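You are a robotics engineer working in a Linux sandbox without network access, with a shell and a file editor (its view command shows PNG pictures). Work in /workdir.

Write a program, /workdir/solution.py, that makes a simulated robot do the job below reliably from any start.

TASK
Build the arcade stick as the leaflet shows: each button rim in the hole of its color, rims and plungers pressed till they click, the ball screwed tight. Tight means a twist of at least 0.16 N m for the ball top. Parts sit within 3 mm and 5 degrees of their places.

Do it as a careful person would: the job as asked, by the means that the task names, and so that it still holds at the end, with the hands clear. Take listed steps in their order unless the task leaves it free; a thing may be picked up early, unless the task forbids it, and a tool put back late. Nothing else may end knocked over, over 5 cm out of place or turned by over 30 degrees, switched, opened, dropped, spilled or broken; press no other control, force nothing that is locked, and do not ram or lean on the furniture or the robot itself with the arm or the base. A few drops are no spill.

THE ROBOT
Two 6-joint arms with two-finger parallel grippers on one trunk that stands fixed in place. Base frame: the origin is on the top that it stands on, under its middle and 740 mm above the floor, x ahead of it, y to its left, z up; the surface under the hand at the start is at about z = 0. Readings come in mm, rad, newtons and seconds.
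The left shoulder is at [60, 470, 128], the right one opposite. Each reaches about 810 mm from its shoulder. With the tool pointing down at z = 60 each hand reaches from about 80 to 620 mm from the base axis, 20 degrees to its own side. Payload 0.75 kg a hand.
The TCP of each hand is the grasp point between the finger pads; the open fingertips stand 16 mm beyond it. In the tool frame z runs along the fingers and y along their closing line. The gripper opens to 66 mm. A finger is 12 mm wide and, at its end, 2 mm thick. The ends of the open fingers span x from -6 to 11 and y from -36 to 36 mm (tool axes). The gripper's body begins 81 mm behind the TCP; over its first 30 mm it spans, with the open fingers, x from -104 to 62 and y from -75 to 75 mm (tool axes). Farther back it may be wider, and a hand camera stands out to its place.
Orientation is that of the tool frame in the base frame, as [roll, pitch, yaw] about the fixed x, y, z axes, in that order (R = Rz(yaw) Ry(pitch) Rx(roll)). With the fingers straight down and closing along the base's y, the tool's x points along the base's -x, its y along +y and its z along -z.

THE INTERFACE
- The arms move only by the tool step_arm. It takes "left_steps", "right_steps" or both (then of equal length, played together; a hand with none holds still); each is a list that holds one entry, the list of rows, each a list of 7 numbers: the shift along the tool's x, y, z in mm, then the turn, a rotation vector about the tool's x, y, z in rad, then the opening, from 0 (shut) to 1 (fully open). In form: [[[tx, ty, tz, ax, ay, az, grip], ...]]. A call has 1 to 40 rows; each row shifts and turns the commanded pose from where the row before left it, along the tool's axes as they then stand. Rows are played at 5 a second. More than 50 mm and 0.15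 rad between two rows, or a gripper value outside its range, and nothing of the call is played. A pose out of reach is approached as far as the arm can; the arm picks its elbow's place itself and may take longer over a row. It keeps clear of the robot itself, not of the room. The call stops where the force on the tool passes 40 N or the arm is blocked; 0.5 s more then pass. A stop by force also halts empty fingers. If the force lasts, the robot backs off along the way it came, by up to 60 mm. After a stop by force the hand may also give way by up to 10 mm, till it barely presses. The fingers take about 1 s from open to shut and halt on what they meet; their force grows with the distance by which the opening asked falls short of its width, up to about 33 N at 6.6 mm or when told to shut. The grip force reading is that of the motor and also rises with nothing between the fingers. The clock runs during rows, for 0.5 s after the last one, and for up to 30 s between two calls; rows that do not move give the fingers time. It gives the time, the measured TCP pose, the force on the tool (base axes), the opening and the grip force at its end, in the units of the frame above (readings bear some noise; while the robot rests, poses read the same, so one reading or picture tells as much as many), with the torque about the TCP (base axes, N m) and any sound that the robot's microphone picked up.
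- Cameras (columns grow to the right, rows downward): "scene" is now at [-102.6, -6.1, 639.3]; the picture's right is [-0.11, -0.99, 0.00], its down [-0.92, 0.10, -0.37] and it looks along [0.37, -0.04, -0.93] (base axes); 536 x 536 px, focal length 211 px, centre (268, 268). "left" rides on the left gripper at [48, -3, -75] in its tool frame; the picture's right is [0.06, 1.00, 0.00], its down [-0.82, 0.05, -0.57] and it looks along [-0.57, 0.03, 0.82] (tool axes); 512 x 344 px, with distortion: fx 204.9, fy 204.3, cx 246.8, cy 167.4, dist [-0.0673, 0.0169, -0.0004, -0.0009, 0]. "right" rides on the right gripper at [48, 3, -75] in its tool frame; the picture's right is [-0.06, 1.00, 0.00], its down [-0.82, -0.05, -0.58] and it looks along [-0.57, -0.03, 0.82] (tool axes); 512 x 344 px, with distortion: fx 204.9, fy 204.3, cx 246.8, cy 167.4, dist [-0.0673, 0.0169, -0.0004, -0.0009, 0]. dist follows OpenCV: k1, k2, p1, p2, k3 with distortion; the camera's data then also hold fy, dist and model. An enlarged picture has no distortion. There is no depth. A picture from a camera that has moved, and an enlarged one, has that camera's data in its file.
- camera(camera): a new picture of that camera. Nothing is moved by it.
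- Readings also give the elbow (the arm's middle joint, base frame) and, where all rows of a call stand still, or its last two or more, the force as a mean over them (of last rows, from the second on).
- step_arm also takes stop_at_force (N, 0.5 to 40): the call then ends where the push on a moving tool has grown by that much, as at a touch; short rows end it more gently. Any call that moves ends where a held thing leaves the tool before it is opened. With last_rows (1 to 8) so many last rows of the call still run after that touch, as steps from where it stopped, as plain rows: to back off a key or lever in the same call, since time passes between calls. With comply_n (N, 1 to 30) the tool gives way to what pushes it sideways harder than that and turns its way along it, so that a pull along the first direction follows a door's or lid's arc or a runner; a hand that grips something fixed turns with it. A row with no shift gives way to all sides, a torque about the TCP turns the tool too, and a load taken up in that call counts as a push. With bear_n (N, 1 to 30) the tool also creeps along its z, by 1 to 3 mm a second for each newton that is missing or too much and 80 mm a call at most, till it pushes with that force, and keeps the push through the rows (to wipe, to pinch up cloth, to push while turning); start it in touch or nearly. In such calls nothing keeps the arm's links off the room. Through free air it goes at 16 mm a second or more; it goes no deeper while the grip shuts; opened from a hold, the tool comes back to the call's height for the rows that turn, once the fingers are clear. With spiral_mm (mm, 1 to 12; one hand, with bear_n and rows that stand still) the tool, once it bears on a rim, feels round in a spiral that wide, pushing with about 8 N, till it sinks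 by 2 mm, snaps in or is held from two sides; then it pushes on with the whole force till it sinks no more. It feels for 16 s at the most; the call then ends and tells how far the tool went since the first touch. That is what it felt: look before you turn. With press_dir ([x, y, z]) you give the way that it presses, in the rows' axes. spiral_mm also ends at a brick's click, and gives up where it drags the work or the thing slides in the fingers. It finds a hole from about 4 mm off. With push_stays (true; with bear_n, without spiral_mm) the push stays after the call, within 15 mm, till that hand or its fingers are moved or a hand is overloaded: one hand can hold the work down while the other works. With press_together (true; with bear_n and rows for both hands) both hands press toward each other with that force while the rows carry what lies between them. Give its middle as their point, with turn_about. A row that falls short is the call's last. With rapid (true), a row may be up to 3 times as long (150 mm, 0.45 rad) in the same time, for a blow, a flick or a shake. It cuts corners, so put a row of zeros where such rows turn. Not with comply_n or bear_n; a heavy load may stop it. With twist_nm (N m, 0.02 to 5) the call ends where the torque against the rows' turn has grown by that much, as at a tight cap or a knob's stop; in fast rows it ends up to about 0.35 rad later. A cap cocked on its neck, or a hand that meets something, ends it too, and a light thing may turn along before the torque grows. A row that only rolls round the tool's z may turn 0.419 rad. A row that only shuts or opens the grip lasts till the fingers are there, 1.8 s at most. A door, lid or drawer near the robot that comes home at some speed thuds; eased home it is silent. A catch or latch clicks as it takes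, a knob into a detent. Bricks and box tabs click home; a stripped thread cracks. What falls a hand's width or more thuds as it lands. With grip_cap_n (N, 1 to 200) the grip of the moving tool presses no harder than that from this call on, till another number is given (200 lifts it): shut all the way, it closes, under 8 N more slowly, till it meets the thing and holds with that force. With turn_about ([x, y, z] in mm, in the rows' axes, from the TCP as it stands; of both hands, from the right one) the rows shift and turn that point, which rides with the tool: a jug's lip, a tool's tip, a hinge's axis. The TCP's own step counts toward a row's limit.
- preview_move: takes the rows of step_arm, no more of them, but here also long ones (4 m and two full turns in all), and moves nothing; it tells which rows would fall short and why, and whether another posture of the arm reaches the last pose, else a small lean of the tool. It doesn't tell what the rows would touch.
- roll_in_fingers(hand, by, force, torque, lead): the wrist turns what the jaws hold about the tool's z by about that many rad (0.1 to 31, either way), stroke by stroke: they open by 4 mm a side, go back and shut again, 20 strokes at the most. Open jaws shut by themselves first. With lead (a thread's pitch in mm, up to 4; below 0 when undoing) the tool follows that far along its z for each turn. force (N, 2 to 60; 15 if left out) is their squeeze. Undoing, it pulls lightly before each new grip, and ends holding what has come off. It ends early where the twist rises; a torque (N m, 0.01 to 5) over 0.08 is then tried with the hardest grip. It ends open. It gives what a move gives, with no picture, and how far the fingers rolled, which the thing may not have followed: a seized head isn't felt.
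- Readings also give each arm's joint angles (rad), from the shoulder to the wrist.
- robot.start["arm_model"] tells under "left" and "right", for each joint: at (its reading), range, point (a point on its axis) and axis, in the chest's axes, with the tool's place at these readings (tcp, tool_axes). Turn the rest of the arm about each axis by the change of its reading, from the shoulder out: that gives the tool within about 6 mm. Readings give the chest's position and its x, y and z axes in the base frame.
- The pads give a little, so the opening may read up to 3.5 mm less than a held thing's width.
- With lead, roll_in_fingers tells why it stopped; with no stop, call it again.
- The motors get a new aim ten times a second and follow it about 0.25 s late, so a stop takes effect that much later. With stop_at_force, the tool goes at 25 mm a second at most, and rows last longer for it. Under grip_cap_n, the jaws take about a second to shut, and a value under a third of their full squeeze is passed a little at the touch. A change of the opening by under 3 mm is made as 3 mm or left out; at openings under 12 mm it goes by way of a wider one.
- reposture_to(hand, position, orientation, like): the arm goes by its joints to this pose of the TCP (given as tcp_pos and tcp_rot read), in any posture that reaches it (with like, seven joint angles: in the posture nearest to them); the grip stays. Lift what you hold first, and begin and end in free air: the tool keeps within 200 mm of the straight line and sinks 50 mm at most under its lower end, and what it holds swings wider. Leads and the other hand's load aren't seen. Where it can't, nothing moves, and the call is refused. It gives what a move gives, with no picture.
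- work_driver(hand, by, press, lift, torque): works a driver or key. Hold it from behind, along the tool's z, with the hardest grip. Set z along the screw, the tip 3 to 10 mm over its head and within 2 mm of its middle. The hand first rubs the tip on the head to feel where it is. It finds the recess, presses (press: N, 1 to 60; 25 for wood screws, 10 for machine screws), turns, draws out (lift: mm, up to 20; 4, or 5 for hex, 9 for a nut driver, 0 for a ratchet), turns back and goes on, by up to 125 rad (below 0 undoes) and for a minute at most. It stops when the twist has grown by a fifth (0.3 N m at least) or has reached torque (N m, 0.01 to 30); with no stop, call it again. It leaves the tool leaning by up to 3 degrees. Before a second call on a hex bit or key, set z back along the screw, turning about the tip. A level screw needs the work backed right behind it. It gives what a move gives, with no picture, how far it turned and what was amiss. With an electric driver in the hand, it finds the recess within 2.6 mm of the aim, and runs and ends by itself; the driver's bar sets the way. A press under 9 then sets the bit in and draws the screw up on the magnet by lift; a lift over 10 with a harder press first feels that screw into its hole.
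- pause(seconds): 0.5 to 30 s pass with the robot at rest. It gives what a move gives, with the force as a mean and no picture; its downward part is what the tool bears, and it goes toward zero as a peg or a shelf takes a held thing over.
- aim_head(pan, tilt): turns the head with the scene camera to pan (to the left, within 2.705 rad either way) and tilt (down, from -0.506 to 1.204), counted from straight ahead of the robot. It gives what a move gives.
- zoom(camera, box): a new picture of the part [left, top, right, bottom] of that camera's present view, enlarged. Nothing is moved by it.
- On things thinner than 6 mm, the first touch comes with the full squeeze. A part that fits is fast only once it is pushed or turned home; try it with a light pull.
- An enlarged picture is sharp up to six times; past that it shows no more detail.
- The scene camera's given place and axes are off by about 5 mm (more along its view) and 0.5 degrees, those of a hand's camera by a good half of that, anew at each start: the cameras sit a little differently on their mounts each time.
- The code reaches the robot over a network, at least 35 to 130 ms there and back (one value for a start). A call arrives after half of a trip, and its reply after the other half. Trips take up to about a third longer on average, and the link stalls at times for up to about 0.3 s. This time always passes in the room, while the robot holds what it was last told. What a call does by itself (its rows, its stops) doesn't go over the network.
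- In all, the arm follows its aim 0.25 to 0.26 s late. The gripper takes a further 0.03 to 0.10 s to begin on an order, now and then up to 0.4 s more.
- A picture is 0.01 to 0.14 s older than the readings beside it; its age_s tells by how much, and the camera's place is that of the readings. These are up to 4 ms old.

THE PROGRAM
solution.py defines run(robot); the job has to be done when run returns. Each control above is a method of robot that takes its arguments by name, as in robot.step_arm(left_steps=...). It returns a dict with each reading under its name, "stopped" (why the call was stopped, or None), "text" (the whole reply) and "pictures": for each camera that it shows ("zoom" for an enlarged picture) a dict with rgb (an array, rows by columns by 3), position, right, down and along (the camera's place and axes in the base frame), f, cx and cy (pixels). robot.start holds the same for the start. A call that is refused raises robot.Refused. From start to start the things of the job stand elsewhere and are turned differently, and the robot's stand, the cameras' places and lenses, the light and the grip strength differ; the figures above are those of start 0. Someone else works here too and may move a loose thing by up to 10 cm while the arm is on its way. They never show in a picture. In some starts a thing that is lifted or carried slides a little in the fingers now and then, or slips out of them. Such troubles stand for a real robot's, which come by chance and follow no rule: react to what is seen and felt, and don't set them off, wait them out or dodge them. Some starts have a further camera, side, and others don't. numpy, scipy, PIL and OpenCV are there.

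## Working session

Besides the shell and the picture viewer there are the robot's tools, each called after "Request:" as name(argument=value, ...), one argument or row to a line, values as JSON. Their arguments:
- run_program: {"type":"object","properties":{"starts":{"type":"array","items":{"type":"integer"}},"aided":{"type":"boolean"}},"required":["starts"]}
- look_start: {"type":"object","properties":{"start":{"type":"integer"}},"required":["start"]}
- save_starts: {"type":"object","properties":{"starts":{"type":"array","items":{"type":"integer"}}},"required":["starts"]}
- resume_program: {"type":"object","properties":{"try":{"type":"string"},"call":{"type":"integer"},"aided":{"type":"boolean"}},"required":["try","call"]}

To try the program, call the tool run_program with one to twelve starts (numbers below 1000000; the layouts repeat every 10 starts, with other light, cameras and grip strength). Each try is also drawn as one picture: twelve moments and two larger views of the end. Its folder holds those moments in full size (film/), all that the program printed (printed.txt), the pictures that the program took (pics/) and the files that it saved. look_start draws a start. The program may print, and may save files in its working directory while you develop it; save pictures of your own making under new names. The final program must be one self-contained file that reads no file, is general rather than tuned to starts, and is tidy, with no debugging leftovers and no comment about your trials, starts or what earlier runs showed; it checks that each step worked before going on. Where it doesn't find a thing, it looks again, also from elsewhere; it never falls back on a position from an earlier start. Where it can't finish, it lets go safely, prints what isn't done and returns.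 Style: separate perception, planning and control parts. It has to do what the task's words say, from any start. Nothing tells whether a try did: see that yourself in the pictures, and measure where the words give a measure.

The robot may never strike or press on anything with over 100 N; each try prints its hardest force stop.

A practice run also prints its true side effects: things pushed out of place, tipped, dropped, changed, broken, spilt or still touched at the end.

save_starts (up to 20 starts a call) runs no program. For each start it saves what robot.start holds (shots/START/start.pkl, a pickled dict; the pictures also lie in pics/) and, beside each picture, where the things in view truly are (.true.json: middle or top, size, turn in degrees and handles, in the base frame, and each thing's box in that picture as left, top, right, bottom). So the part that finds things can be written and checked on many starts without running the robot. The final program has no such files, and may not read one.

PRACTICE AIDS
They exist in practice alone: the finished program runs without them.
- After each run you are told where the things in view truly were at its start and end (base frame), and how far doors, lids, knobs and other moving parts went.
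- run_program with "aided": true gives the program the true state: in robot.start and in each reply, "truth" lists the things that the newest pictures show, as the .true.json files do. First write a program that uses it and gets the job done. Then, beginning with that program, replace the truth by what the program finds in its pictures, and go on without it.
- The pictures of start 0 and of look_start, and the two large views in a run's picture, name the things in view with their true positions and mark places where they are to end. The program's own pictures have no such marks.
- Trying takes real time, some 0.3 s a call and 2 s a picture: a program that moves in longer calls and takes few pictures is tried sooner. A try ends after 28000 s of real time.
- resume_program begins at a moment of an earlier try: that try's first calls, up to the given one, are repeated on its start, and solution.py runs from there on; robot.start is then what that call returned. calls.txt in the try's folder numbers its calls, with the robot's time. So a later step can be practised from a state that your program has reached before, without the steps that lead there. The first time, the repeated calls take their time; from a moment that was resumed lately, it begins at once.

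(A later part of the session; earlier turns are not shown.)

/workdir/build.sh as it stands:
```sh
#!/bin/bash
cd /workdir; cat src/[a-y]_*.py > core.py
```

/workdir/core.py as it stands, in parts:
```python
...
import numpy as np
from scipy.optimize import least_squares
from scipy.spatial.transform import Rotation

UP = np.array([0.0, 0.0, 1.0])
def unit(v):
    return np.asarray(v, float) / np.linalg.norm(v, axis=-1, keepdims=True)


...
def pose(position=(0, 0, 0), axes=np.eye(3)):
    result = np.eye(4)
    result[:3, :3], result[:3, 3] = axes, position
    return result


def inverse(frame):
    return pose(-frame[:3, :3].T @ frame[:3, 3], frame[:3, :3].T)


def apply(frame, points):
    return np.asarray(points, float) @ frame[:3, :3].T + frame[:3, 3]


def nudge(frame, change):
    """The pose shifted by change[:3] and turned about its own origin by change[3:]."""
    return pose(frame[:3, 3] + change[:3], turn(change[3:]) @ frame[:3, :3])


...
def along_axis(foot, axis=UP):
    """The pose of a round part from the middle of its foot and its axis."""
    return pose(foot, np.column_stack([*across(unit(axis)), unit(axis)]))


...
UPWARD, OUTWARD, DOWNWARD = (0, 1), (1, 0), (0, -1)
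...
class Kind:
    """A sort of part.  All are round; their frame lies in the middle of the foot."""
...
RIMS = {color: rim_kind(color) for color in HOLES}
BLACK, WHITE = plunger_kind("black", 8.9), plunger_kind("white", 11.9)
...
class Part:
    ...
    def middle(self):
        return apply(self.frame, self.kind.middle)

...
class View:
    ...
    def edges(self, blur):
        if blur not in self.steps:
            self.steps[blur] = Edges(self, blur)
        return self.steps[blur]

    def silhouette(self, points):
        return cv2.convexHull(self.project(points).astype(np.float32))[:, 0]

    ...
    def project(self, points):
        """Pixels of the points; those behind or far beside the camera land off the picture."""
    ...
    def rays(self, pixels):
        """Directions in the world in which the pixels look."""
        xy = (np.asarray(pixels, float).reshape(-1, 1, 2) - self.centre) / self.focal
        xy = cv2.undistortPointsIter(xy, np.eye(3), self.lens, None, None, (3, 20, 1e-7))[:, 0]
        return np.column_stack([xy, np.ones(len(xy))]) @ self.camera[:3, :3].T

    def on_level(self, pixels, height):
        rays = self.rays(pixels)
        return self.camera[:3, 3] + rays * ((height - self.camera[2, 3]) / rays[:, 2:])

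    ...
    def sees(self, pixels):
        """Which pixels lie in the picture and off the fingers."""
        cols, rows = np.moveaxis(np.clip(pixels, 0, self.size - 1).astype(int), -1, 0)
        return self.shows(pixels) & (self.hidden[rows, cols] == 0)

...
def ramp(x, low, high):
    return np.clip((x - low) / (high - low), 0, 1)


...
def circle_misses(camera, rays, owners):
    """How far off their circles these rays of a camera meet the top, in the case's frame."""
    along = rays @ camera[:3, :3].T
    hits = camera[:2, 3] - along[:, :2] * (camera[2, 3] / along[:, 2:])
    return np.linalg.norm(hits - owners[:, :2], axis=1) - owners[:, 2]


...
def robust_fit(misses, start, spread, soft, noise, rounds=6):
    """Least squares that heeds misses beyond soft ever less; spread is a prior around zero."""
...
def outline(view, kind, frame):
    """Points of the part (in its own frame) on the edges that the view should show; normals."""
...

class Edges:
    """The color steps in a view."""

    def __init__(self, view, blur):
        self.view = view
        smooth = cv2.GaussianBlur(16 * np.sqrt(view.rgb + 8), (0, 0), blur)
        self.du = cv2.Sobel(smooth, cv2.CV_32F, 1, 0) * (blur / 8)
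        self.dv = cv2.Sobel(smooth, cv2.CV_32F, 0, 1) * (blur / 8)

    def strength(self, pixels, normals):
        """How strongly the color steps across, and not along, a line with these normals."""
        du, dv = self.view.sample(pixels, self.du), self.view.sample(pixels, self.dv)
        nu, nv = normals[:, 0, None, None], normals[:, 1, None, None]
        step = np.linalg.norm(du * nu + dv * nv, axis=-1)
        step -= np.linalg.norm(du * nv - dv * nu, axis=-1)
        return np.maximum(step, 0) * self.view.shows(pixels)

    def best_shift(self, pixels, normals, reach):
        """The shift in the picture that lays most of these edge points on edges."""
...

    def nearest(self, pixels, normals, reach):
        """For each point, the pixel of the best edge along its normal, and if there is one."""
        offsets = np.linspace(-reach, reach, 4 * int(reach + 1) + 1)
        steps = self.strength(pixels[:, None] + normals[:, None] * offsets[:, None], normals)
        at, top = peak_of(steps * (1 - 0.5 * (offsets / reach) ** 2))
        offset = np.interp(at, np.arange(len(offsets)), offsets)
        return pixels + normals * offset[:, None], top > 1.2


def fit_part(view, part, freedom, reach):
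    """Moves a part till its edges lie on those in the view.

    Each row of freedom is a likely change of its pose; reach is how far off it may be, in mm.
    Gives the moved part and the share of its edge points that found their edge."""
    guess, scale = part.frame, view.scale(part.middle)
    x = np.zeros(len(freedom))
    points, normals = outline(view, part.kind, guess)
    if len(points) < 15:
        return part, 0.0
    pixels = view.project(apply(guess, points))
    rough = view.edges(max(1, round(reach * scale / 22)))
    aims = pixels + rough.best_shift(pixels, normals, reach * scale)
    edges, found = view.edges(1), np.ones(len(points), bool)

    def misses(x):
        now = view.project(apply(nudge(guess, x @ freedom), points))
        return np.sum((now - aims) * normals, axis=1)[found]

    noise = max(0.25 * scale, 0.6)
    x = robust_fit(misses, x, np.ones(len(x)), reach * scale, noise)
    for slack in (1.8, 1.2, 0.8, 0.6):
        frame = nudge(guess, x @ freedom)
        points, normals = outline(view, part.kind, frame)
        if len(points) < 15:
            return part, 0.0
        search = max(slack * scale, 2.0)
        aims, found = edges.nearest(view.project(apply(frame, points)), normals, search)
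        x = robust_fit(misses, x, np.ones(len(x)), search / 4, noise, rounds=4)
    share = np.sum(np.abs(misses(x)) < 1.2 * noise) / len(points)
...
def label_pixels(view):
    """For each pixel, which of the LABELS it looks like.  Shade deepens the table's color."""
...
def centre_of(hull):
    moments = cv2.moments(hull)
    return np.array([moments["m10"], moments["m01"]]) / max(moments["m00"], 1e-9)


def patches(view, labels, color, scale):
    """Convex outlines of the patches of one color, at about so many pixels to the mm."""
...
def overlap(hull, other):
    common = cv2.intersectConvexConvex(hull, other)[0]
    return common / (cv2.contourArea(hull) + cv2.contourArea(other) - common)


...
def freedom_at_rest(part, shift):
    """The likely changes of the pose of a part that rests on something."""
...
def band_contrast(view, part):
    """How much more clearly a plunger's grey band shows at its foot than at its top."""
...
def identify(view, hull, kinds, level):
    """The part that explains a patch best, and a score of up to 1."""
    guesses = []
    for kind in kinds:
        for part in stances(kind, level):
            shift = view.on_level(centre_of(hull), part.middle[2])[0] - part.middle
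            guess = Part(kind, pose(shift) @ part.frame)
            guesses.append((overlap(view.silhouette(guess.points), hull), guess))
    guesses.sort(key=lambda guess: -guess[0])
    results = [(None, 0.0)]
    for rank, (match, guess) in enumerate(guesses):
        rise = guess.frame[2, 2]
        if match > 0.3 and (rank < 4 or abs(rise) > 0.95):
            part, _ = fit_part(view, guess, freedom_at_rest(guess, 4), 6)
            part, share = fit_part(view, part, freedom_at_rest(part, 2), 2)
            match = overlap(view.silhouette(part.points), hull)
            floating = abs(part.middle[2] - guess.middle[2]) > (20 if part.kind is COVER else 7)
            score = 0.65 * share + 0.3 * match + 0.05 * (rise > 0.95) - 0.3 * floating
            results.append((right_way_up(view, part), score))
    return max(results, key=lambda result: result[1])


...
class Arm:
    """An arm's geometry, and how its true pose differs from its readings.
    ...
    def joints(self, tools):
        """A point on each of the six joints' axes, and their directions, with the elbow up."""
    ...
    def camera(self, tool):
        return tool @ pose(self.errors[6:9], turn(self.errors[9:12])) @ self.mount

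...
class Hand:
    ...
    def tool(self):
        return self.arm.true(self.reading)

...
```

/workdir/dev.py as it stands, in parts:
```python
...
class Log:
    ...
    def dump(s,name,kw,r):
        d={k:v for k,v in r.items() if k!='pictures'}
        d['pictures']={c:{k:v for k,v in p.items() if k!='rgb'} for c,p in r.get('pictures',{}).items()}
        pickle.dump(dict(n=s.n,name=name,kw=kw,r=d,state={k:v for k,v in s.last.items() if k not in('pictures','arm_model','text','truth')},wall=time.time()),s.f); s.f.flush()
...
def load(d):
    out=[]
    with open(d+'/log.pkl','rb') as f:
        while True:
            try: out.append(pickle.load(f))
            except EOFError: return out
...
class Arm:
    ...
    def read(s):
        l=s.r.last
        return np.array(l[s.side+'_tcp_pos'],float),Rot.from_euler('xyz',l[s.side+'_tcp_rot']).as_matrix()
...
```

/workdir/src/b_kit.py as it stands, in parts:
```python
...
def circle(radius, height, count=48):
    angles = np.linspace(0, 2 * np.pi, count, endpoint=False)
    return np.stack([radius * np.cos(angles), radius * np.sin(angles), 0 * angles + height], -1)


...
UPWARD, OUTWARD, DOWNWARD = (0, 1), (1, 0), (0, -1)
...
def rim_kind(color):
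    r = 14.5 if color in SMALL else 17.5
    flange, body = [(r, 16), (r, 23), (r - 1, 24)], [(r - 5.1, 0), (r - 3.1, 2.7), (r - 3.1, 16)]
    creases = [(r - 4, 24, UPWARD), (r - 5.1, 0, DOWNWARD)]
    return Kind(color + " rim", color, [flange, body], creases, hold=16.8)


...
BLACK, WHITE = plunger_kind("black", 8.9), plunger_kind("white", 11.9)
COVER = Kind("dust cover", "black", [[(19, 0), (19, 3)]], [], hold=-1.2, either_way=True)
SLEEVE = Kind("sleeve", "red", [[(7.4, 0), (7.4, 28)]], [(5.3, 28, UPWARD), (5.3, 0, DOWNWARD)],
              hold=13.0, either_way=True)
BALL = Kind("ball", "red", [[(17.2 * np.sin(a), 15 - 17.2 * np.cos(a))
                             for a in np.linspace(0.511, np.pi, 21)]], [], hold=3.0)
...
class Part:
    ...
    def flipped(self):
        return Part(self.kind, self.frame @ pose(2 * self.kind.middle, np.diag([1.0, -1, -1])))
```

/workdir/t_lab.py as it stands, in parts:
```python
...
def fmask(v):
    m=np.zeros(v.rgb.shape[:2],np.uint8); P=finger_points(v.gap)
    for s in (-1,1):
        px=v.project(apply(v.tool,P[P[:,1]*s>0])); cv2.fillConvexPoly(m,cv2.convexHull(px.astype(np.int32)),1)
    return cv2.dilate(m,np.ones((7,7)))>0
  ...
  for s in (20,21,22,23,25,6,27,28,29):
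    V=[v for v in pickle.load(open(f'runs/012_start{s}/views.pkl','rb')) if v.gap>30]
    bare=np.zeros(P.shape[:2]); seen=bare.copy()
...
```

View /workdir/a.png

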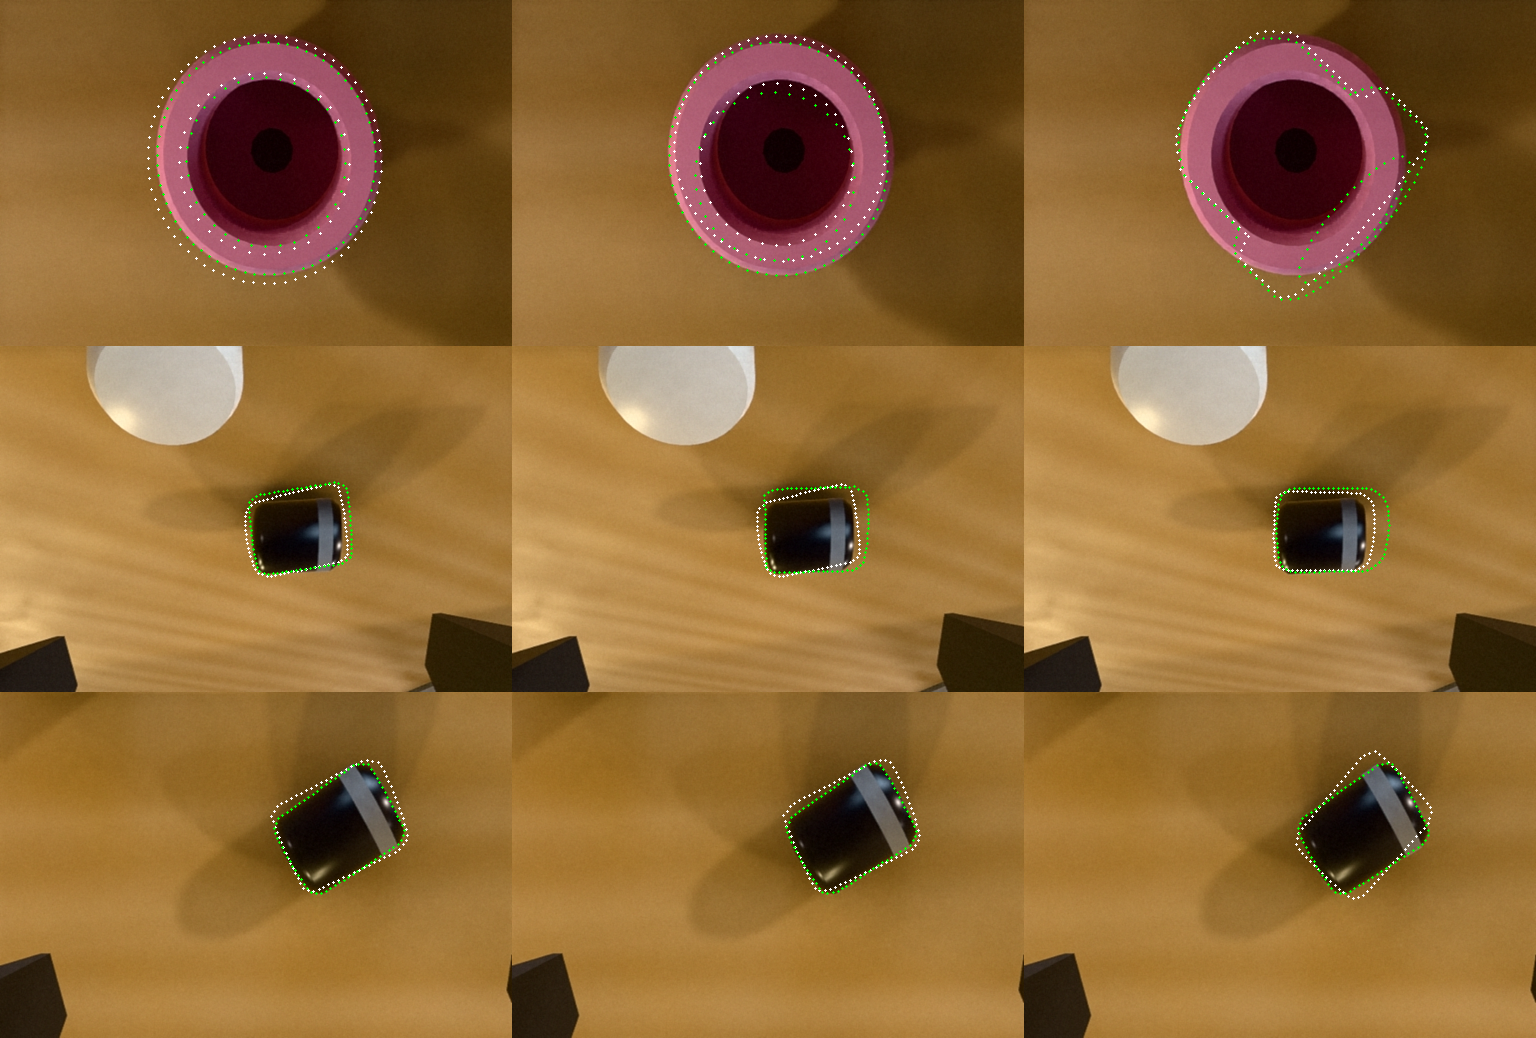

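```bash
cd /workdir && cat > t_tri.py <<'E'
from core import *
import pickle,time
from t_lab import fmask
np.set_printoptions(suppress=True,precision=2,linewidth=200)
out={}
for s in (20,21,22,23,25,6,27,28,29):
    V=[v for v in pickle.load(open(f'runs/012_start{s}/views.pkl','rb'))]
    obs=[]
    for v in V:
        v.hidden=fmask(v).astype(np.uint8); v.steps={}; v.rgb=v.rgb.astype(np.float32)
        L=label_pixels(v)
        for kind in [*RIMS.values(),WHITE]:
            for h in patches(v,L,kind.color,0.8):
                c=v.on_level(centre_of(h),12)[0]
                if np.linalg.norm(c-v.camera[:3,3])>380 or not v.sees(np.concatenate([h+3,h-3])).all(): continue
                g=Part(kind,along_axis(c-kind.middle))
                if overlap(v.silhouette(g.points),h)<0.6: continue
                p,sh=fit_part(v,g,np.diag([3,3,.5,0,0,0])[:3],3)
                if sh>.8: obs.append((v.side,kind.name,p.middle,v.reading,unit(apply(inverse(v.camera),p.middle)),kind.middle[2]))
    out[s]=obs; print(s,len(obs))
pickle.dump(out,open('tri.pkl','wb'))
E
python3 t_tri.py
cat > t_tri2.py <<'E'
from core import *
import pickle,sys
np.set_printoptions(suppress=True,precision=2,linewidth=200)
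O=pickle.load(open('tri.pkl','rb'))
def heights(arm,obs):
    groups=[]
    for o in obs:
        for g in groups:
            if g[0][1]==o[1] and np.linalg.norm(g[0][2]-o[2])<15: g.append(o); break
        else: groups.append([o])
    res=[]
    for g in groups:
        A=np.zeros((3,3)); b=np.zeros(3)
        for o in g:
            C=arm.camera(arm.true(o[3])); d=C[:3,:3]@o[4]; M=np.eye(3)-np.outer(d,d); A+=M; b+=M@C[:3,3]
        if np.linalg.eigvalsh(A)[0]>0.2: p=np.linalg.solve(A,b); res.append((p[0],p[1],p[2]-g[0][5]))
    return np.array(res).reshape(-1,3)
class Flex(Arm):
    def offset(self,tool,offsets):
        sign=1 if offsets is self.own else -1
        piv,ax=self.joints(tool); tcp=tool[:3,3]
        masses=[((piv[1]+piv[2])/2,1.5),((piv[2]+piv[3])/2,1.0),(tcp-110*tool[:3,2],1.0)]
        tq=np.array([sum(m*np.cross(c-p,-UP)@a for c,m in masses[k:])/100 for p,a,k in zip(piv,ax,(0,0,1,2,2,2))])
        return Arm.offset(self,tool,offsets+tq*np.r_[0,self.errors[17:19],self.errors[19],self.errors[19],0])
    def true(self,reading):
        self.own=self.errors[:6]; return self.base@self.offset(reading,self.own)
    @property
    def base(self): return nudge(pose(self.shoulder), np.r_[self.errors[12:17], 0]) @ pose(-self.shoulder)
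def run(name,spread,noise,cls=Arm,show=False):
    allz=[];M=[];E=[]
    for s,obs in O.items():
        st=pickle.load(open(f'runs/012_start{s}/state.pkl','rb'))
        for d in st['hands']:
            arm=d['arm']; arm.__class__=cls; arm.errors=np.zeros(len(spread))
            def misses(e):
                arm.errors=e
                return [circle_misses(inverse(st['case'])@arm.camera(arm.true(r)),rays[::3],ow[::3]) for r,rays,ow in d['sightings']]
            for soft in (20,2,.3): arm.errors=robust_fit(lambda e:np.concatenate(misses(e)),arm.errors,spread,soft,noise/3**.5,rounds=4)
            m=[np.median(abs(x)) for x in misses(arm.errors)]; M+=m; E.append(arm.errors)
            z=heights(arm,[o for o in obs if o[0]==d['side']]); allz+=list(z[:,2])
            if show: print(s,d['side'],np.round(np.mean(m),2),z[:,2],np.degrees(arm.errors[15:]),arm.errors[14].round(1))
    print(name,'z mean %.2f rms %.2f max %.1f'%(np.mean(allz),np.sqrt(np.mean(np.square(allz))),np.max(np.abs(allz))),'resid %.3f'%np.mean(M),len(allz))
    E=np.array(E); k=np.r_[[57.3]*6,[1]*3,[57.3]*3,[1]*3,[57.3]*(len(spread)-15)]; print('  mean',E.mean(0)*k,'\n  sd  ',E.std(0)*k)
if __name__=='__main__':
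    S=Arm.SPREAD.copy()
    run('asis',S,.6,show=True); run('noise2',S,2)
    S[15:]=1e-5; run('notilt',S,2,show=True)
    run('flex',np.r_[S,[0.002]*2,0.01],2,Flex)
    S[14]=0.01; run('notilt noz',S,2); run('flex noz',np.r_[S,[0.002]*2,0.01],2,Flex,True)
E
python3 t_tri2.py
```

```text
20 40
21 40
22 39
23 53
25 46
6 47
27 43
28 39
29 47
20 left 0.1 [2.29 3.   1.89 3.86] [-0.56  0.  ] 2.1
20 right 0.11 [ 1.13  0.22 -0.04] [-0.14 -0.56] -0.0
21 left 0.09 [-0.33 -0.66] [ 0.08 -0.06] 1.3
21 right 0.09 [0.51 1.61 0.13 0.85 1.95] [-0.34 -0.08] 0.8
22 left 0.09 [-0.67 -1.53] [0.39 0.29] 1.3
22 right 0.1 [1.04 0.69] [-0.   -0.12] -0.7
23 left 0.11 [1.45 2.43 1.47] [ 0.4  -0.16] 3.1
23 right 0.11 [ 0.25  0.17 -0.51 -0.41] [ 0.06 -0.12] -1.2
25 left 0.1 [1.98 2.29 3.89 1.2  3.18] [0.38 0.  ] 3.0
25 right 0.1 [-0.97  0.19 -0.09] [0.1  0.06] -3.3
6 left 0.11 [1.8  2.2  1.7  1.71] [0.42 0.32] 3.4
6 right 0.15 [ 4.22 -1.17  4.43 -2.94] [-1.01  1.15] 2.9
27 left 0.09 [0.39 0.48] [-0.19 -0.02] 0.8
27 right 0.09 [-0.44  0.5   0.5   0.77  0.57] [-0.4  -0.24] 0.2
28 left 0.11 [-0.47 -0.61 -0.45 -0.41] [0.2  0.13] -1.0
28 right 0.09 [ 0.08 -0.4   0.23] [0.36 0.15] -0.5
29 left 0.1 [ 3.04 -2.69 -1.03] [ 0.93 -0.28] 2.1
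29 right 0.08 [-0.37 -0.1  -0.09  0.62  1.22] [0.16 0.09] -0.2
asis z mean 0.73 rms 1.68 max 4.4 resid 0.102 63
  mean [ 0.09 -0.01 -0.16 -0.53  0.02 -1.02  0.28 -0.77 -0.8   0.02 -0.02 -0.01 -0.39  0.    0.78  0.05  0.03] 
  sd   [ 1.28  0.48  0.34  2.54  1.08  2.9   2.31  1.02  3.05  0.13  0.2   0.03 10.45  6.28  1.75  0.43  0.34]
noise2 z mean 0.74 rms 1.40 max 3.5 resid 0.104 63
  mean [ 0.1   0.1  -0.17 -0.53  0.02 -1.01  0.25 -0.77 -0.82  0.02 -0.01 -0.01 -0.59 -0.07  0.6   0.02 -0.02] 
  sd   [1.21 0.26 0.33 2.55 1.07 2.89 2.26 0.99 3.02 0.12 0.18 0.03 9.77 6.22 1.53 0.17 0.21]
20 left 0.12 [2.35 4.26 3.15 3.05] [-0.  0.] 2.2
20 right 0.15 [-0.98 -2.32 -0.25] [-0. -0.] 1.6
21 left 0.09 [-0.23 -0.35] [ 0. -0.] 1.4
21 right 0.1 [-0.47 -0.17  0.07  0.37  1.39] [-0. -0.] 0.4
22 left 0.1 [0.13 0.33] [-0.  0.] 1.2
22 right 0.1 [0.85 0.68] [-0. -0.] -0.3
23 left 0.12 [0.86 0.77 1.3 ] [ 0. -0.] 2.8
23 right 0.11 [-0.07 -0.13 -0.74 -0.56] [-0. -0.] -1.0
25 left 0.1 [1.23 1.14 1.79 1.18 2.66] [ 0. -0.] 1.9
25 right 0.1 [-1.26  0.38 -0.71] [0. 0.] -3.6
6 left 0.11 [1.99 2.42 2.78 2.64] [0. 0.] 2.6
6 right 0.16 [2.03 1.46 3.51 1.16] [0. 0.] 0.7
27 left 0.09 [0.57 0.72] [-0.  0.] 1.1
27 right 0.11 [1.18 1.08 0.84 1.94 2.18] [-0. -0.] 1.3
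28 left 0.11 [-0.41  0.3   0.42  0.41] [0. 0.] -1.2
28 right 0.1 [-0.81 -1.56 -0.69] [0. 0.] -0.6
29 left 0.15 [-3.01 -3.3  -0.24] [ 0. -0.] 0.9
29 right 0.08 [-0.99 -0.82  0.21  0.82  1.1 ] [0. 0.] -0.7
notilt z mean 0.60 rms 1.59 max 4.3 resid 0.112 63
  mean [ 0.11  0.19 -0.18 -0.53  0.02 -0.99  0.23 -0.77 -0.87  0.02 -0.   -0.01 -0.65 -0.1   0.59 -0.   -0.  ] 
  sd   [1.17 0.33 0.33 2.56 1.07 2.91 2.21 1.   3.04 0.12 0.18 0.03 9.56 6.21 1.54 0.   0.  ]
flex z mean 0.46 rms 1.70 max 4.8 resid 0.107 63
  mean [ 0.11  0.25 -0.16 -0.53  0.01 -0.99  0.24 -0.78 -0.58  0.01 -0.01 -0.01 -0.44 -0.07  0.96 -0.   -0.   -0.   -0.01  0.05] 
  sd   [1.22 0.42 0.28 2.56 1.08 2.91 2.2  1.   2.76 0.12 0.18 0.03 9.62 6.   1.99 0.   0.   0.01 0.03 0.16]
notilt noz z mean 0.35 rms 1.34 max 3.8 resid 0.113 63
  mean [ 0.1   0.14 -0.19 -0.53  0.05 -1.01  0.2  -0.75 -0.91  0.02  0.01 -0.01 -0.57 -0.05  0.   -0.   -0.  ] 
  sd   [1.18 0.36 0.33 2.56 1.06 2.89 2.19 1.01 3.06 0.12 0.18 0.03 9.71 6.2  0.   0.   0.  ]
20 left 0.11 [2.39 4.02 3.26 2.94] [-0.    0.    0.02 -0.03 -0.07] 0.0
20 right 0.15 [-0.82 -2.86 -1.51] [-0.   -0.    0.    0.    0.11] 0.0
21 left 0.09 [-0.22 -0.34] [ 0.   -0.   -0.   -0.02 -0.17] 0.0
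21 right 0.1 [-0.31  0.02  0.32  0.62  1.62] [-0.   -0.    0.01 -0.   -0.07] -0.0
22 left 0.1 [ 0.01 -0.04] [-0.    0.   -0.    0.04 -0.12] 0.0
22 right 0.1 [0.69 0.55] [-0.   -0.   -0.   -0.02  0.09] 0.0
23 left 0.11 [-0.36 -0.88 -1.86] [ 0.   -0.   -0.01  0.    0.19] 0.0
23 right 0.11 [-0.39 -0.36 -0.83 -0.59] [-0.   -0.   -0.02 -0.04  0.13] 0.0
25 left 0.1 [1.31 1.39 1.87 1.43 2.89] [ 0.   -0.    0.01 -0.03 -0.16] 0.0
25 right 0.1 [-1.02  1.42  0.57] [ 0.    0.   -0.01 -0.04  0.17] -0.0
6 left 0.12 [1.09 1.66 1.08 0.82] [-0.    0.    0.    0.06 -0.03] 0.0
6 right 0.15 [1.94 1.36 3.5  0.98] [ 0.    0.    0.    0.   -0.01] 0.0
27 left 0.09 [0.71 0.68] [-0.    0.    0.   -0.01 -0.06] 0.0
27 right 0.1 [0.41 0.48 0.18 1.32 1.53] [-0.   -0.   -0.01 -0.02 -0.16] 0.0
28 left 0.11 [-0.84 -0.11 -0.01  0.09] [-0.    0.   -0.01 -0.04  0.14] -0.0
28 right 0.1 [-0.96 -1.85 -1.12] [ 0.    0.    0.   -0.04  0.22] 0.0
29 left 0.13 [-3.58 -3.9  -0.92] [ 0.   -0.   -0.02  0.02 -0.19] 0.0
29 right 0.08 [-0.77 -0.49  0.3   1.    1.76] [ 0.    0.   -0.   -0.01 -0.07] -0.0
flex noz z mean 0.34 rms 1.56 max 4.0 resid 0.108 63
  mean [ 0.11  0.17 -0.15 -0.54  0.05 -1.    0.22 -0.76 -0.93  0.02  0.   -0.01 -0.39 -0.11  0.   -0.   -0.   -0.   -0.01 -0.  ] 
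  sd   [1.21 0.42 0.29 2.56 1.06 2.9  2.19 1.02 2.86 0.12 0.18 0.03 9.65 6.03 0.   0.   0.   0.01 0.03 0.13]
```

```bash
cd /workdir && python3 - <<'E'
p='/workdir/src/d_outline.py'; s=open(p).read()
i=s.index('    def nearest(')
s=s[:i]+'''    def crossings(self, pixels, normals, scale):
        """For each point, how clear an edge (0 to 1) crosses its normal at each of the OFFSETS."""
        steps = self.strength(pixels[:, None] + normals[:, None] * scale * OFFSETS[:, None], normals)
        return (steps >= maximum_filter1d(steps, 5)) * ramp(steps, 0.5, 1.5) * steps / (steps + 1.5)


def edge_slopes(view, frame, points, normals, freedom):
    """How many mm each row of freedom moves each edge point along its normal."""
    pixels = view.project(apply(frame, points))
    moves = [view.project(apply(nudge(frame, 1e-3 * row), points)) - pixels for row in freedom]
    return np.sum(np.array(moves) * normals, axis=2).T / (1e-3 * view.scale(frame[:3, 3]))


def best_match(crossings, slopes, start, widths):
    """The change of the pose that lays most edge points on edges, and the share that it lays.

    Many changes are tried, ever closer around the best so far, with ever less tolerance."""
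    dice, best = np.random.default_rng(0), start[None]
    step = OFFSETS[1] - OFFSETS[0]
    for width in widths:
        tolerance = max(0.6 * width, 0.3)
        bump = -(np.arange(-tolerance, tolerance + 0.01, step) / tolerance) ** 2
        table = grey_dilation(crossings, structure=bump[None])
        stiffness = slopes.T @ slopes * len(start) / (len(slopes) * width ** 2) + np.eye(len(start))
        tries = dice.multivariate_normal(0 * start, np.linalg.inv(stiffness), 900)
        tries = np.vstack([best, best[dice.integers(len(best), size=len(tries))] + tries])
        at = np.round(((tries - start) @ slopes.T - OFFSETS[0]) / step).astype(int)
        hits = table[np.arange(len(table)), np.clip(at, 0, len(OFFSETS) - 1)]
        order = np.argsort(0.004 * np.sum(tries ** 2, axis=1) - hits.mean(axis=1))
        best = tries[order[:20]]
    return best.mean(axis=0), float(np.mean(hits[order[0]] > 0.15))


def fit_part(views, part, freedom, reach):
    """Moves a part till its edges lie on those in the views.

    Each row of freedom is a likely change of its pose; reach is how far off it may be, in mm.
    Gives the moved part and the share of its edge points that found their edge."""
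    change, share = np.zeros(len(freedom)), 0.0
    for widths in (None, (1.3, 0.8, 0.5, 0.3), (0.8, 0.45, 0.25, 0.12, 0.06)):
        frame = nudge(part.frame, change @ freedom)
        slopes, seen = [], []
        for view in views:
            points, normals = outline(view, part.kind, frame)
            if len(points) < 15:
                return part, 0.0
            pixels, scale = view.project(apply(frame, points)), view.scale(frame[:3, 3])
            slopes.append(edge_slopes(view, frame, points, normals, freedom))
            if widths:
                seen.append(view.edges(1).crossings(pixels, normals, scale))
            else:
                rough = view.edges(max(1, round(reach * scale / 22)))
                seen.append(normals @ rough.best_shift(pixels, normals, reach * scale) / scale)
        slopes, seen = np.concatenate(slopes), np.concatenate(seen)
        if widths:
            change, share = best_match(seen, slopes, change, widths)
        else:
            change = np.linalg.solve(slopes.T @ slopes + 8 * np.eye(len(change)), slopes.T @ seen)
    return Part(part.kind, nudge(part.frame, change @ freedom)), share
'''
s=s.replace('''class Edges:''','''OFFSETS = np.arange(-70, 71) * 0.05


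class Edges:''')
open(p,'w').write(s)
p='/workdir/src/a_head.py'; s=open(p).read()
s=s.replace('from scipy.optimize import least_squares\n','from scipy.ndimage import grey_dilation, maximum_filter1d\n')
open(p,'w').write(s)
p='/workdir/src/e_find.py'; s=open(p).read()
s=s.replace('''            part, _ = fit_part(view, guess, freedom_at_rest(guess, 4), 6)
            part, share = fit_part(view, part, freedom_at_rest(part, 2), 2)
''','''            part, share = fit_part([view], guess, freedom_at_rest(guess, 5), 7)
''')
open(p,'w').write(s)
p='/workdir/src/b_kit.py'; s=open(p).read()
s=s.replace("creases = [(r - 4, 24, UPWARD), (r - 5.1, 0, DOWNWARD)]","creases = [(r - 1, 24, UPWARD), (r - 4, 24, UPWARD), (r - 5.1, 0, DOWNWARD)]")
open(p,'w').write(s)
E
./build.sh; cat > t_id3.py <<'E'
from core import *
import pickle,time
np.set_printoptions(suppress=True,precision=2,linewidth=200)
V=pickle.load(open('runs/011_start0/views.pkl','rb'))
for vs in V.values():
    for v in vs: v.hidden=np.zeros(v.rgb.shape[:2],np.uint8); v.steps={}; v.rgb=v.rgb.astype(np.float32)
G=dict(big=(RIMS['green'],(309,261.5,0),UP,V['big']),teal=(RIMS['teal'],(394,268,0),UP,V['small2']),pink=(RIMS['pink'],(408,-48,0),UP,V['small']),
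 sleeve=(SLEEVE,(299,-455,-4),UP,V['sleeve']),cover=(COVER,(366,-266,8),UP,V['cover']),ball=(BALL,(361,-485,-4),UP,V['ball']),
 black=(BLACK,(475,-414,4),(-.5,.85,0),V['black']))
ims=[]
for k,(kind,f,a,vs) in G.items():
    g=Part(kind,along_axis(f,a)); t=time.time()
    if k=='black': g=g.flipped() if band_contrast(vs[-1],g)<0 else g
    p,s=fit_part(vs,g,freedom_at_rest(g,5),6); print(k,'ALL',p.middle,p.frame[:3,2],round(s,2),round(time.time()-t,2))
    for v in vs:
        g2=Part(kind,pose([1.5,-1,1.5])@p.frame); fr=freedom_at_rest(g2,5); fr[2,2]=5
        q,s=fit_part([v],g2,fr,6); d=unit(p.middle-v.camera[:3,3])
        print('    ',q.middle-p.middle,'depth %.1f of %.0f'%((q.middle-p.middle)@d,np.linalg.norm(p.middle-v.camera[:3,3])),round(s,2))
        im=np.ascontiguousarray(v.rgb.astype(np.uint8)[:,:,::-1]); px=v.project(apply(p.frame,outline(v,kind,p.frame)[0]))
        c=v.project(p.middle); h=int(v.scale(p.middle)*(kind.radius+8)); M=np.array([[150/h,0,150-c[0]*150/h],[0,150/h,150-c[1]*150/h]])
        M2=M.copy(); M2[:,2]+=0.5*150/h-0.5
        im=cv2.warpAffine(im,M2,(300,300),flags=cv2.INTER_CUBIC)
        for u in px@M[:,:2].T+M[:,2]: cv2.circle(im,(int(u[0]),int(u[1])),1,(255,255,255),-1)
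        ims.append(im)
while len(ims)%5: ims.append(ims[0]*0)
cv2.imwrite('a.png',np.vstack([np.hstack(ims[i:i+5]) for i in range(0,len(ims),5)]))
E
python3 t_id3.py
```

```text
big ALL [308.86 261.22  11.94] [0. 0. 1.] 0.74 0.26
     [-0.42  0.85 -0.07] depth -0.3 of 141 0.96
     [-0.17  0.2  -0.21] depth 0.3 of 141 0.96
     [ 0.33 -0.02  0.26] depth -0.3 of 143 0.97
     [ 0.02  0.13 -0.16] depth 0.2 of 137 0.96
teal ALL [393.76 268.26  12.2 ] [0. 0. 1.] 0.64 0.23
     [0.02 0.13 0.09] depth -0.0 of 136 0.97
     [-0.21 -0.26  0.03] depth -0.3 of 139 0.97
     [ 0.55 -0.46  0.55] depth -0.2 of 141 0.98
     [ 0.23 -0.44  0.32] depth -0.4 of 137 0.97
pink ALL [409.23 -48.41   7.61] [0. 0. 1.] 0.97 0.05
     [-0.01 -0.   -0.11] depth 0.1 of 147 0.97
sleeve ALL [ 298.89 -455.31   10.27] [0. 0. 1.] 0.58 0.16
     [-0.29 -0.41  0.44] depth -0.7 of 154 0.86
     [ 0.37 -0.45 -0.01] depth -0.5 of 146 0.75
     [ 0.9  -0.61  0.  ] depth 0.1 of 148 0.65
     [-0.07  0.1   2.46] depth -2.5 of 150 0.67
cover ALL [ 366.11 -266.51   10.02] [0. 0. 1.] 0.72 0.11
     [ 1.5   0.7  -0.76] depth 1.8 of 154 0.99
     [ 0.15  1.1  -0.73] depth 1.2 of 152 1.0
     [-0.47  0.17 -0.35] depth 0.5 of 148 1.0
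     [ 0.12  0.02 -0.29] depth 0.3 of 150 1.0
ball ALL [ 361.36 -484.38   12.56] [0. 0. 1.] 0.7 0.11
     [-0.61  0.37  0.67] depth -0.7 of 142 0.97
     [-0.09  0.09 -0.05] depth 0.1 of 143 0.96
     [-0.22 -0.63 -0.16] depth 0.5 of 158 0.89
     [ 0.05  0.01 -0.31] depth 0.3 of 149 1.0
black ALL [ 470.03 -404.98    3.62] [ 0.49 -0.87  0.  ] 0.68 0.11
     [-1.46 -0.63  0.43] depth -1.5 of 155 0.81
     [-0.83  0.99 -0.93] depth 1.6 of 159 0.86
     [ 2.03 -1.38 -1.51] depth 2.9 of 143 0.86
     [ 0.09  0.21 -2.86] depth 2.9 of 150 0.78
```

View /workdir/a.png

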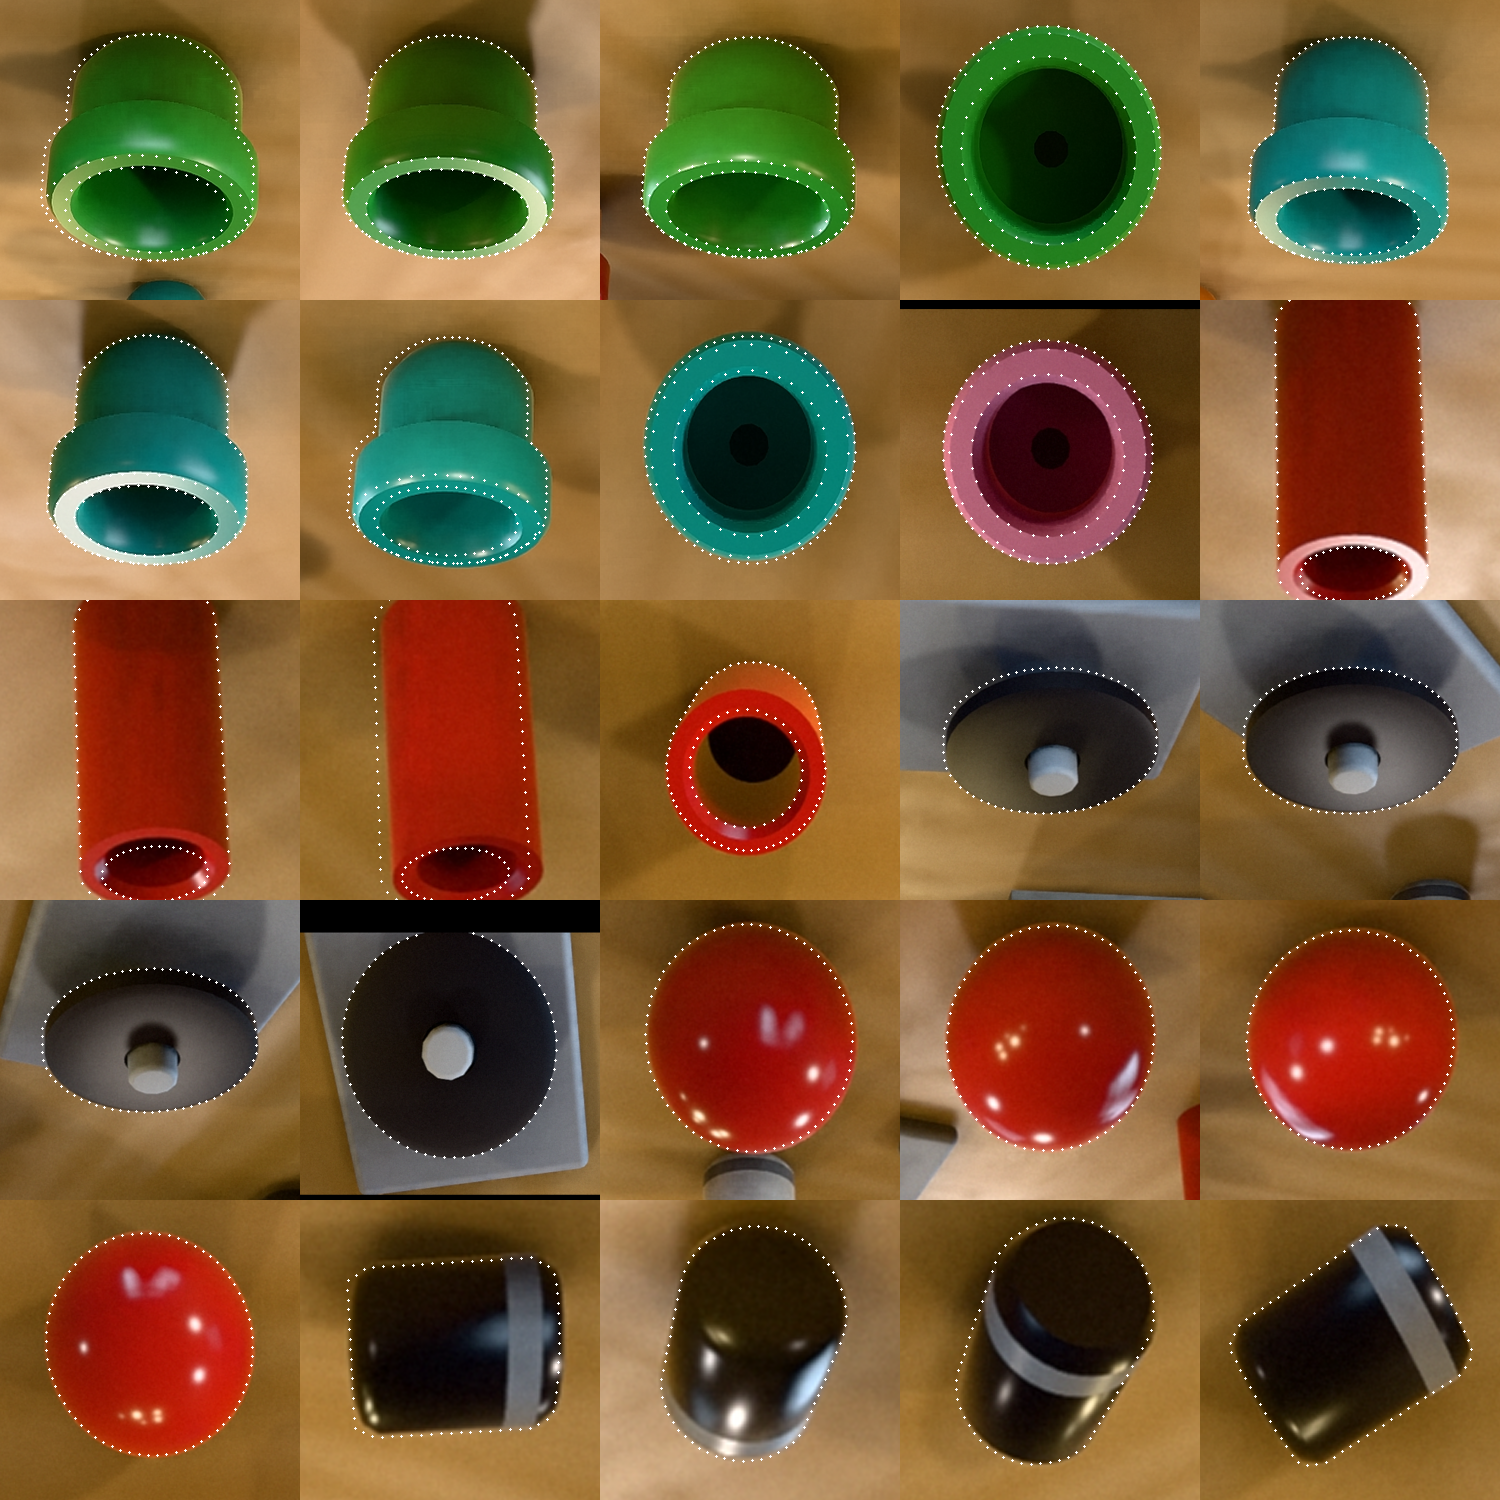

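```bash
cd /workdir && python3 - <<'E'
p='/workdir/src/d_outline.py'; s=open(p).read()
i=s.index('def fit_part(')
s=s[:i]+'''def fit_part(view, part, freedom, reach):
    """Moves a part till its edges lie on those in the view.

    Each row of freedom is a likely change of its pose; reach is how far off it may be, in mm.
    Gives the moved part and the share of its edge points that found their edge."""
    change, share, scale = np.zeros(len(freedom)), 0.0, view.scale(part.middle)
    for widths in (None, (1.3, 0.8, 0.5, 0.3), (0.8, 0.45, 0.25, 0.12, 0.06)):
        frame = nudge(part.frame, change @ freedom)
        points, normals = outline(view, part.kind, frame)
        if len(points) < 15:
            return part, 0.0
        pixels = view.project(apply(frame, points))
        slopes = edge_slopes(view, frame, points, normals, freedom)
        if widths:
            crossings = view.edges(1).crossings(pixels, normals, scale)
            change, share = best_match(crossings, slopes, change, widths)
        else:
            rough = view.edges(max(1, round(reach * scale / 22)))
            shifts = normals @ rough.best_shift(pixels, normals, reach * scale) / scale
            change = np.linalg.solve(slopes.T @ slopes + 8 * np.eye(len(change)), slopes.T @ shifts)
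    return Part(part.kind, nudge(part.frame, change @ freedom)), share
'''
open(p,'w').write(s)
p='/workdir/src/e_find.py'; s=open(p).read()
s=s.replace('fit_part([view],','fit_part(view,')
open(p,'w').write(s)
E
./build.sh; cat > t_id4.py <<'E'
from core import *
import pickle,time,itertools
np.set_printoptions(suppress=True,precision=2,linewidth=200)
V=pickle.load(open('runs/011_start0/views.pkl','rb'))
for vs in V.values():
    for v in vs: v.hidden=np.zeros(v.rgb.shape[:2],np.uint8); v.steps={}; v.rgb=v.rgb.astype(np.float32)
def test(kind,mid,a,vs):
    g=Part(kind,along_axis(np.array(mid)-unit(a)*kind.height/2,a)); R=[]
    for v in vs:
        fr=freedom_at_rest(g,5); fr[2,2]=5
        q,s=fit_part(v,g,fr,4); R.append(((q.middle-g.middle)@unit(g.middle-v.camera[:3,3]),s))
    return np.array(R).T
p=Part(BLACK,along_axis(np.array([470,-405,3.6])-11*unit([.49,-.87,0]),[.49,-.87,0])); print(band_contrast(V['black'][3],p))
res=[]
for r,H,b0,b1,ch,th in itertools.product((8.8,),(21.8,22.0,22.2),(2.2,2.5),(5.5,5.8),((1.1,2),(1.6,2)),((1.2,2.2),(1.5,1.5))):
    k=Kind('b','black',[[(r-ch[0],0),(r,ch[1]),(r,H-th[1]),(r-th[0],H)]],[(r,b0,OUTWARD),(r,b1,OUTWARD)],12)
    d,s=test(k,(470,-405,3.6),(.49,-.87,0),V['black']); res.append((s.mean(),r,H,b0,b1,ch,th,d,s))
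for x in sorted(res,key=lambda x:-x[0])[:6]: print(x)
for r,b in itertools.product((7.3,7.4,7.5),(4.9,5.7,5.9)):
    k=Kind('s','red',[[(r,0),(r,28)]],[(b,28,UPWARD),(r,28,UPWARD)],12); print(r,b,test(k,(298.9,-455.3,10.3),UP,V['sleeve']).ravel())
E
python3 t_id4.py
```

```text
1.3750197887420654
(np.float64(0.8747260015117158), 8.8, 21.8, 2.2, 5.8, (1.6, 2), (1.2, 2.2), array([-4.04,  0.29, -3.59, -0.43]), array([0.84, 0.91, 0.85, 0.9 ]))
(np.float64(0.8704667422524566), 8.8, 22.0, 2.2, 5.8, (1.1, 2), (1.5, 1.5), array([-3.54,  1.72,  1.1 ,  0.94]), array([0.82, 0.91, 0.87, 0.88]))
(np.float64(0.8699622071050642), 8.8, 22.2, 2.2, 5.8, (1.1, 2), (1.2, 2.2), array([0.41, 0.97, 0.75, 1.76]), array([0.87, 0.92, 0.83, 0.86]))
(np.float64(0.8693556311413454), 8.8, 21.8, 2.2, 5.8, (1.6, 2), (1.5, 1.5), array([-4.46,  1.4 , -2.76, -0.43]), array([0.87, 0.91, 0.81, 0.89]))
(np.float64(0.8679667422524565), 8.8, 21.8, 2.2, 5.8, (1.1, 2), (1.5, 1.5), array([-3.91,  1.31,  0.86,  0.72]), array([0.84, 0.91, 0.86, 0.86]))
(np.float64(0.8627815570672713), 8.8, 21.8, 2.2, 5.8, (1.1, 2), (1.2, 2.2), array([-3.34,  0.11, -0.19, -0.11]), array([0.82, 0.91, 0.83, 0.89]))
7.3 4.9 [-1.39 -0.86 -0.7  -3.34  0.77  0.78  0.7   1.  ]
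7.3 5.7 [-1.36 -1.03 -0.8  -4.18  1.    0.94  0.81  1.  ]
7.3 5.9 [-1.13 -0.92 -0.85 -3.18  0.99  0.99  0.86  0.99]
7.4 4.9 [-0.33  0.1  -0.07 -1.88  0.74  0.76  0.73  1.  ]
7.4 5.7 [-0.43 -0.06  0.01 -2.38  0.99  0.93  0.83  0.96]
7.4 5.9 [-0.31 -0.09 -0.14 -1.77  0.99  0.98  0.89  0.99]
7.5 4.9 [ 3.48  3.84  0.89 -0.49  0.77  0.8   0.71  1.  ]
7.5 5.7 [ 0.34  0.72  0.79 -0.87  0.97  0.91  0.81  0.83]
7.5 5.9 [ 0.47  0.71  0.68 -0.44  1.    0.97  0.88  1.  ]
```

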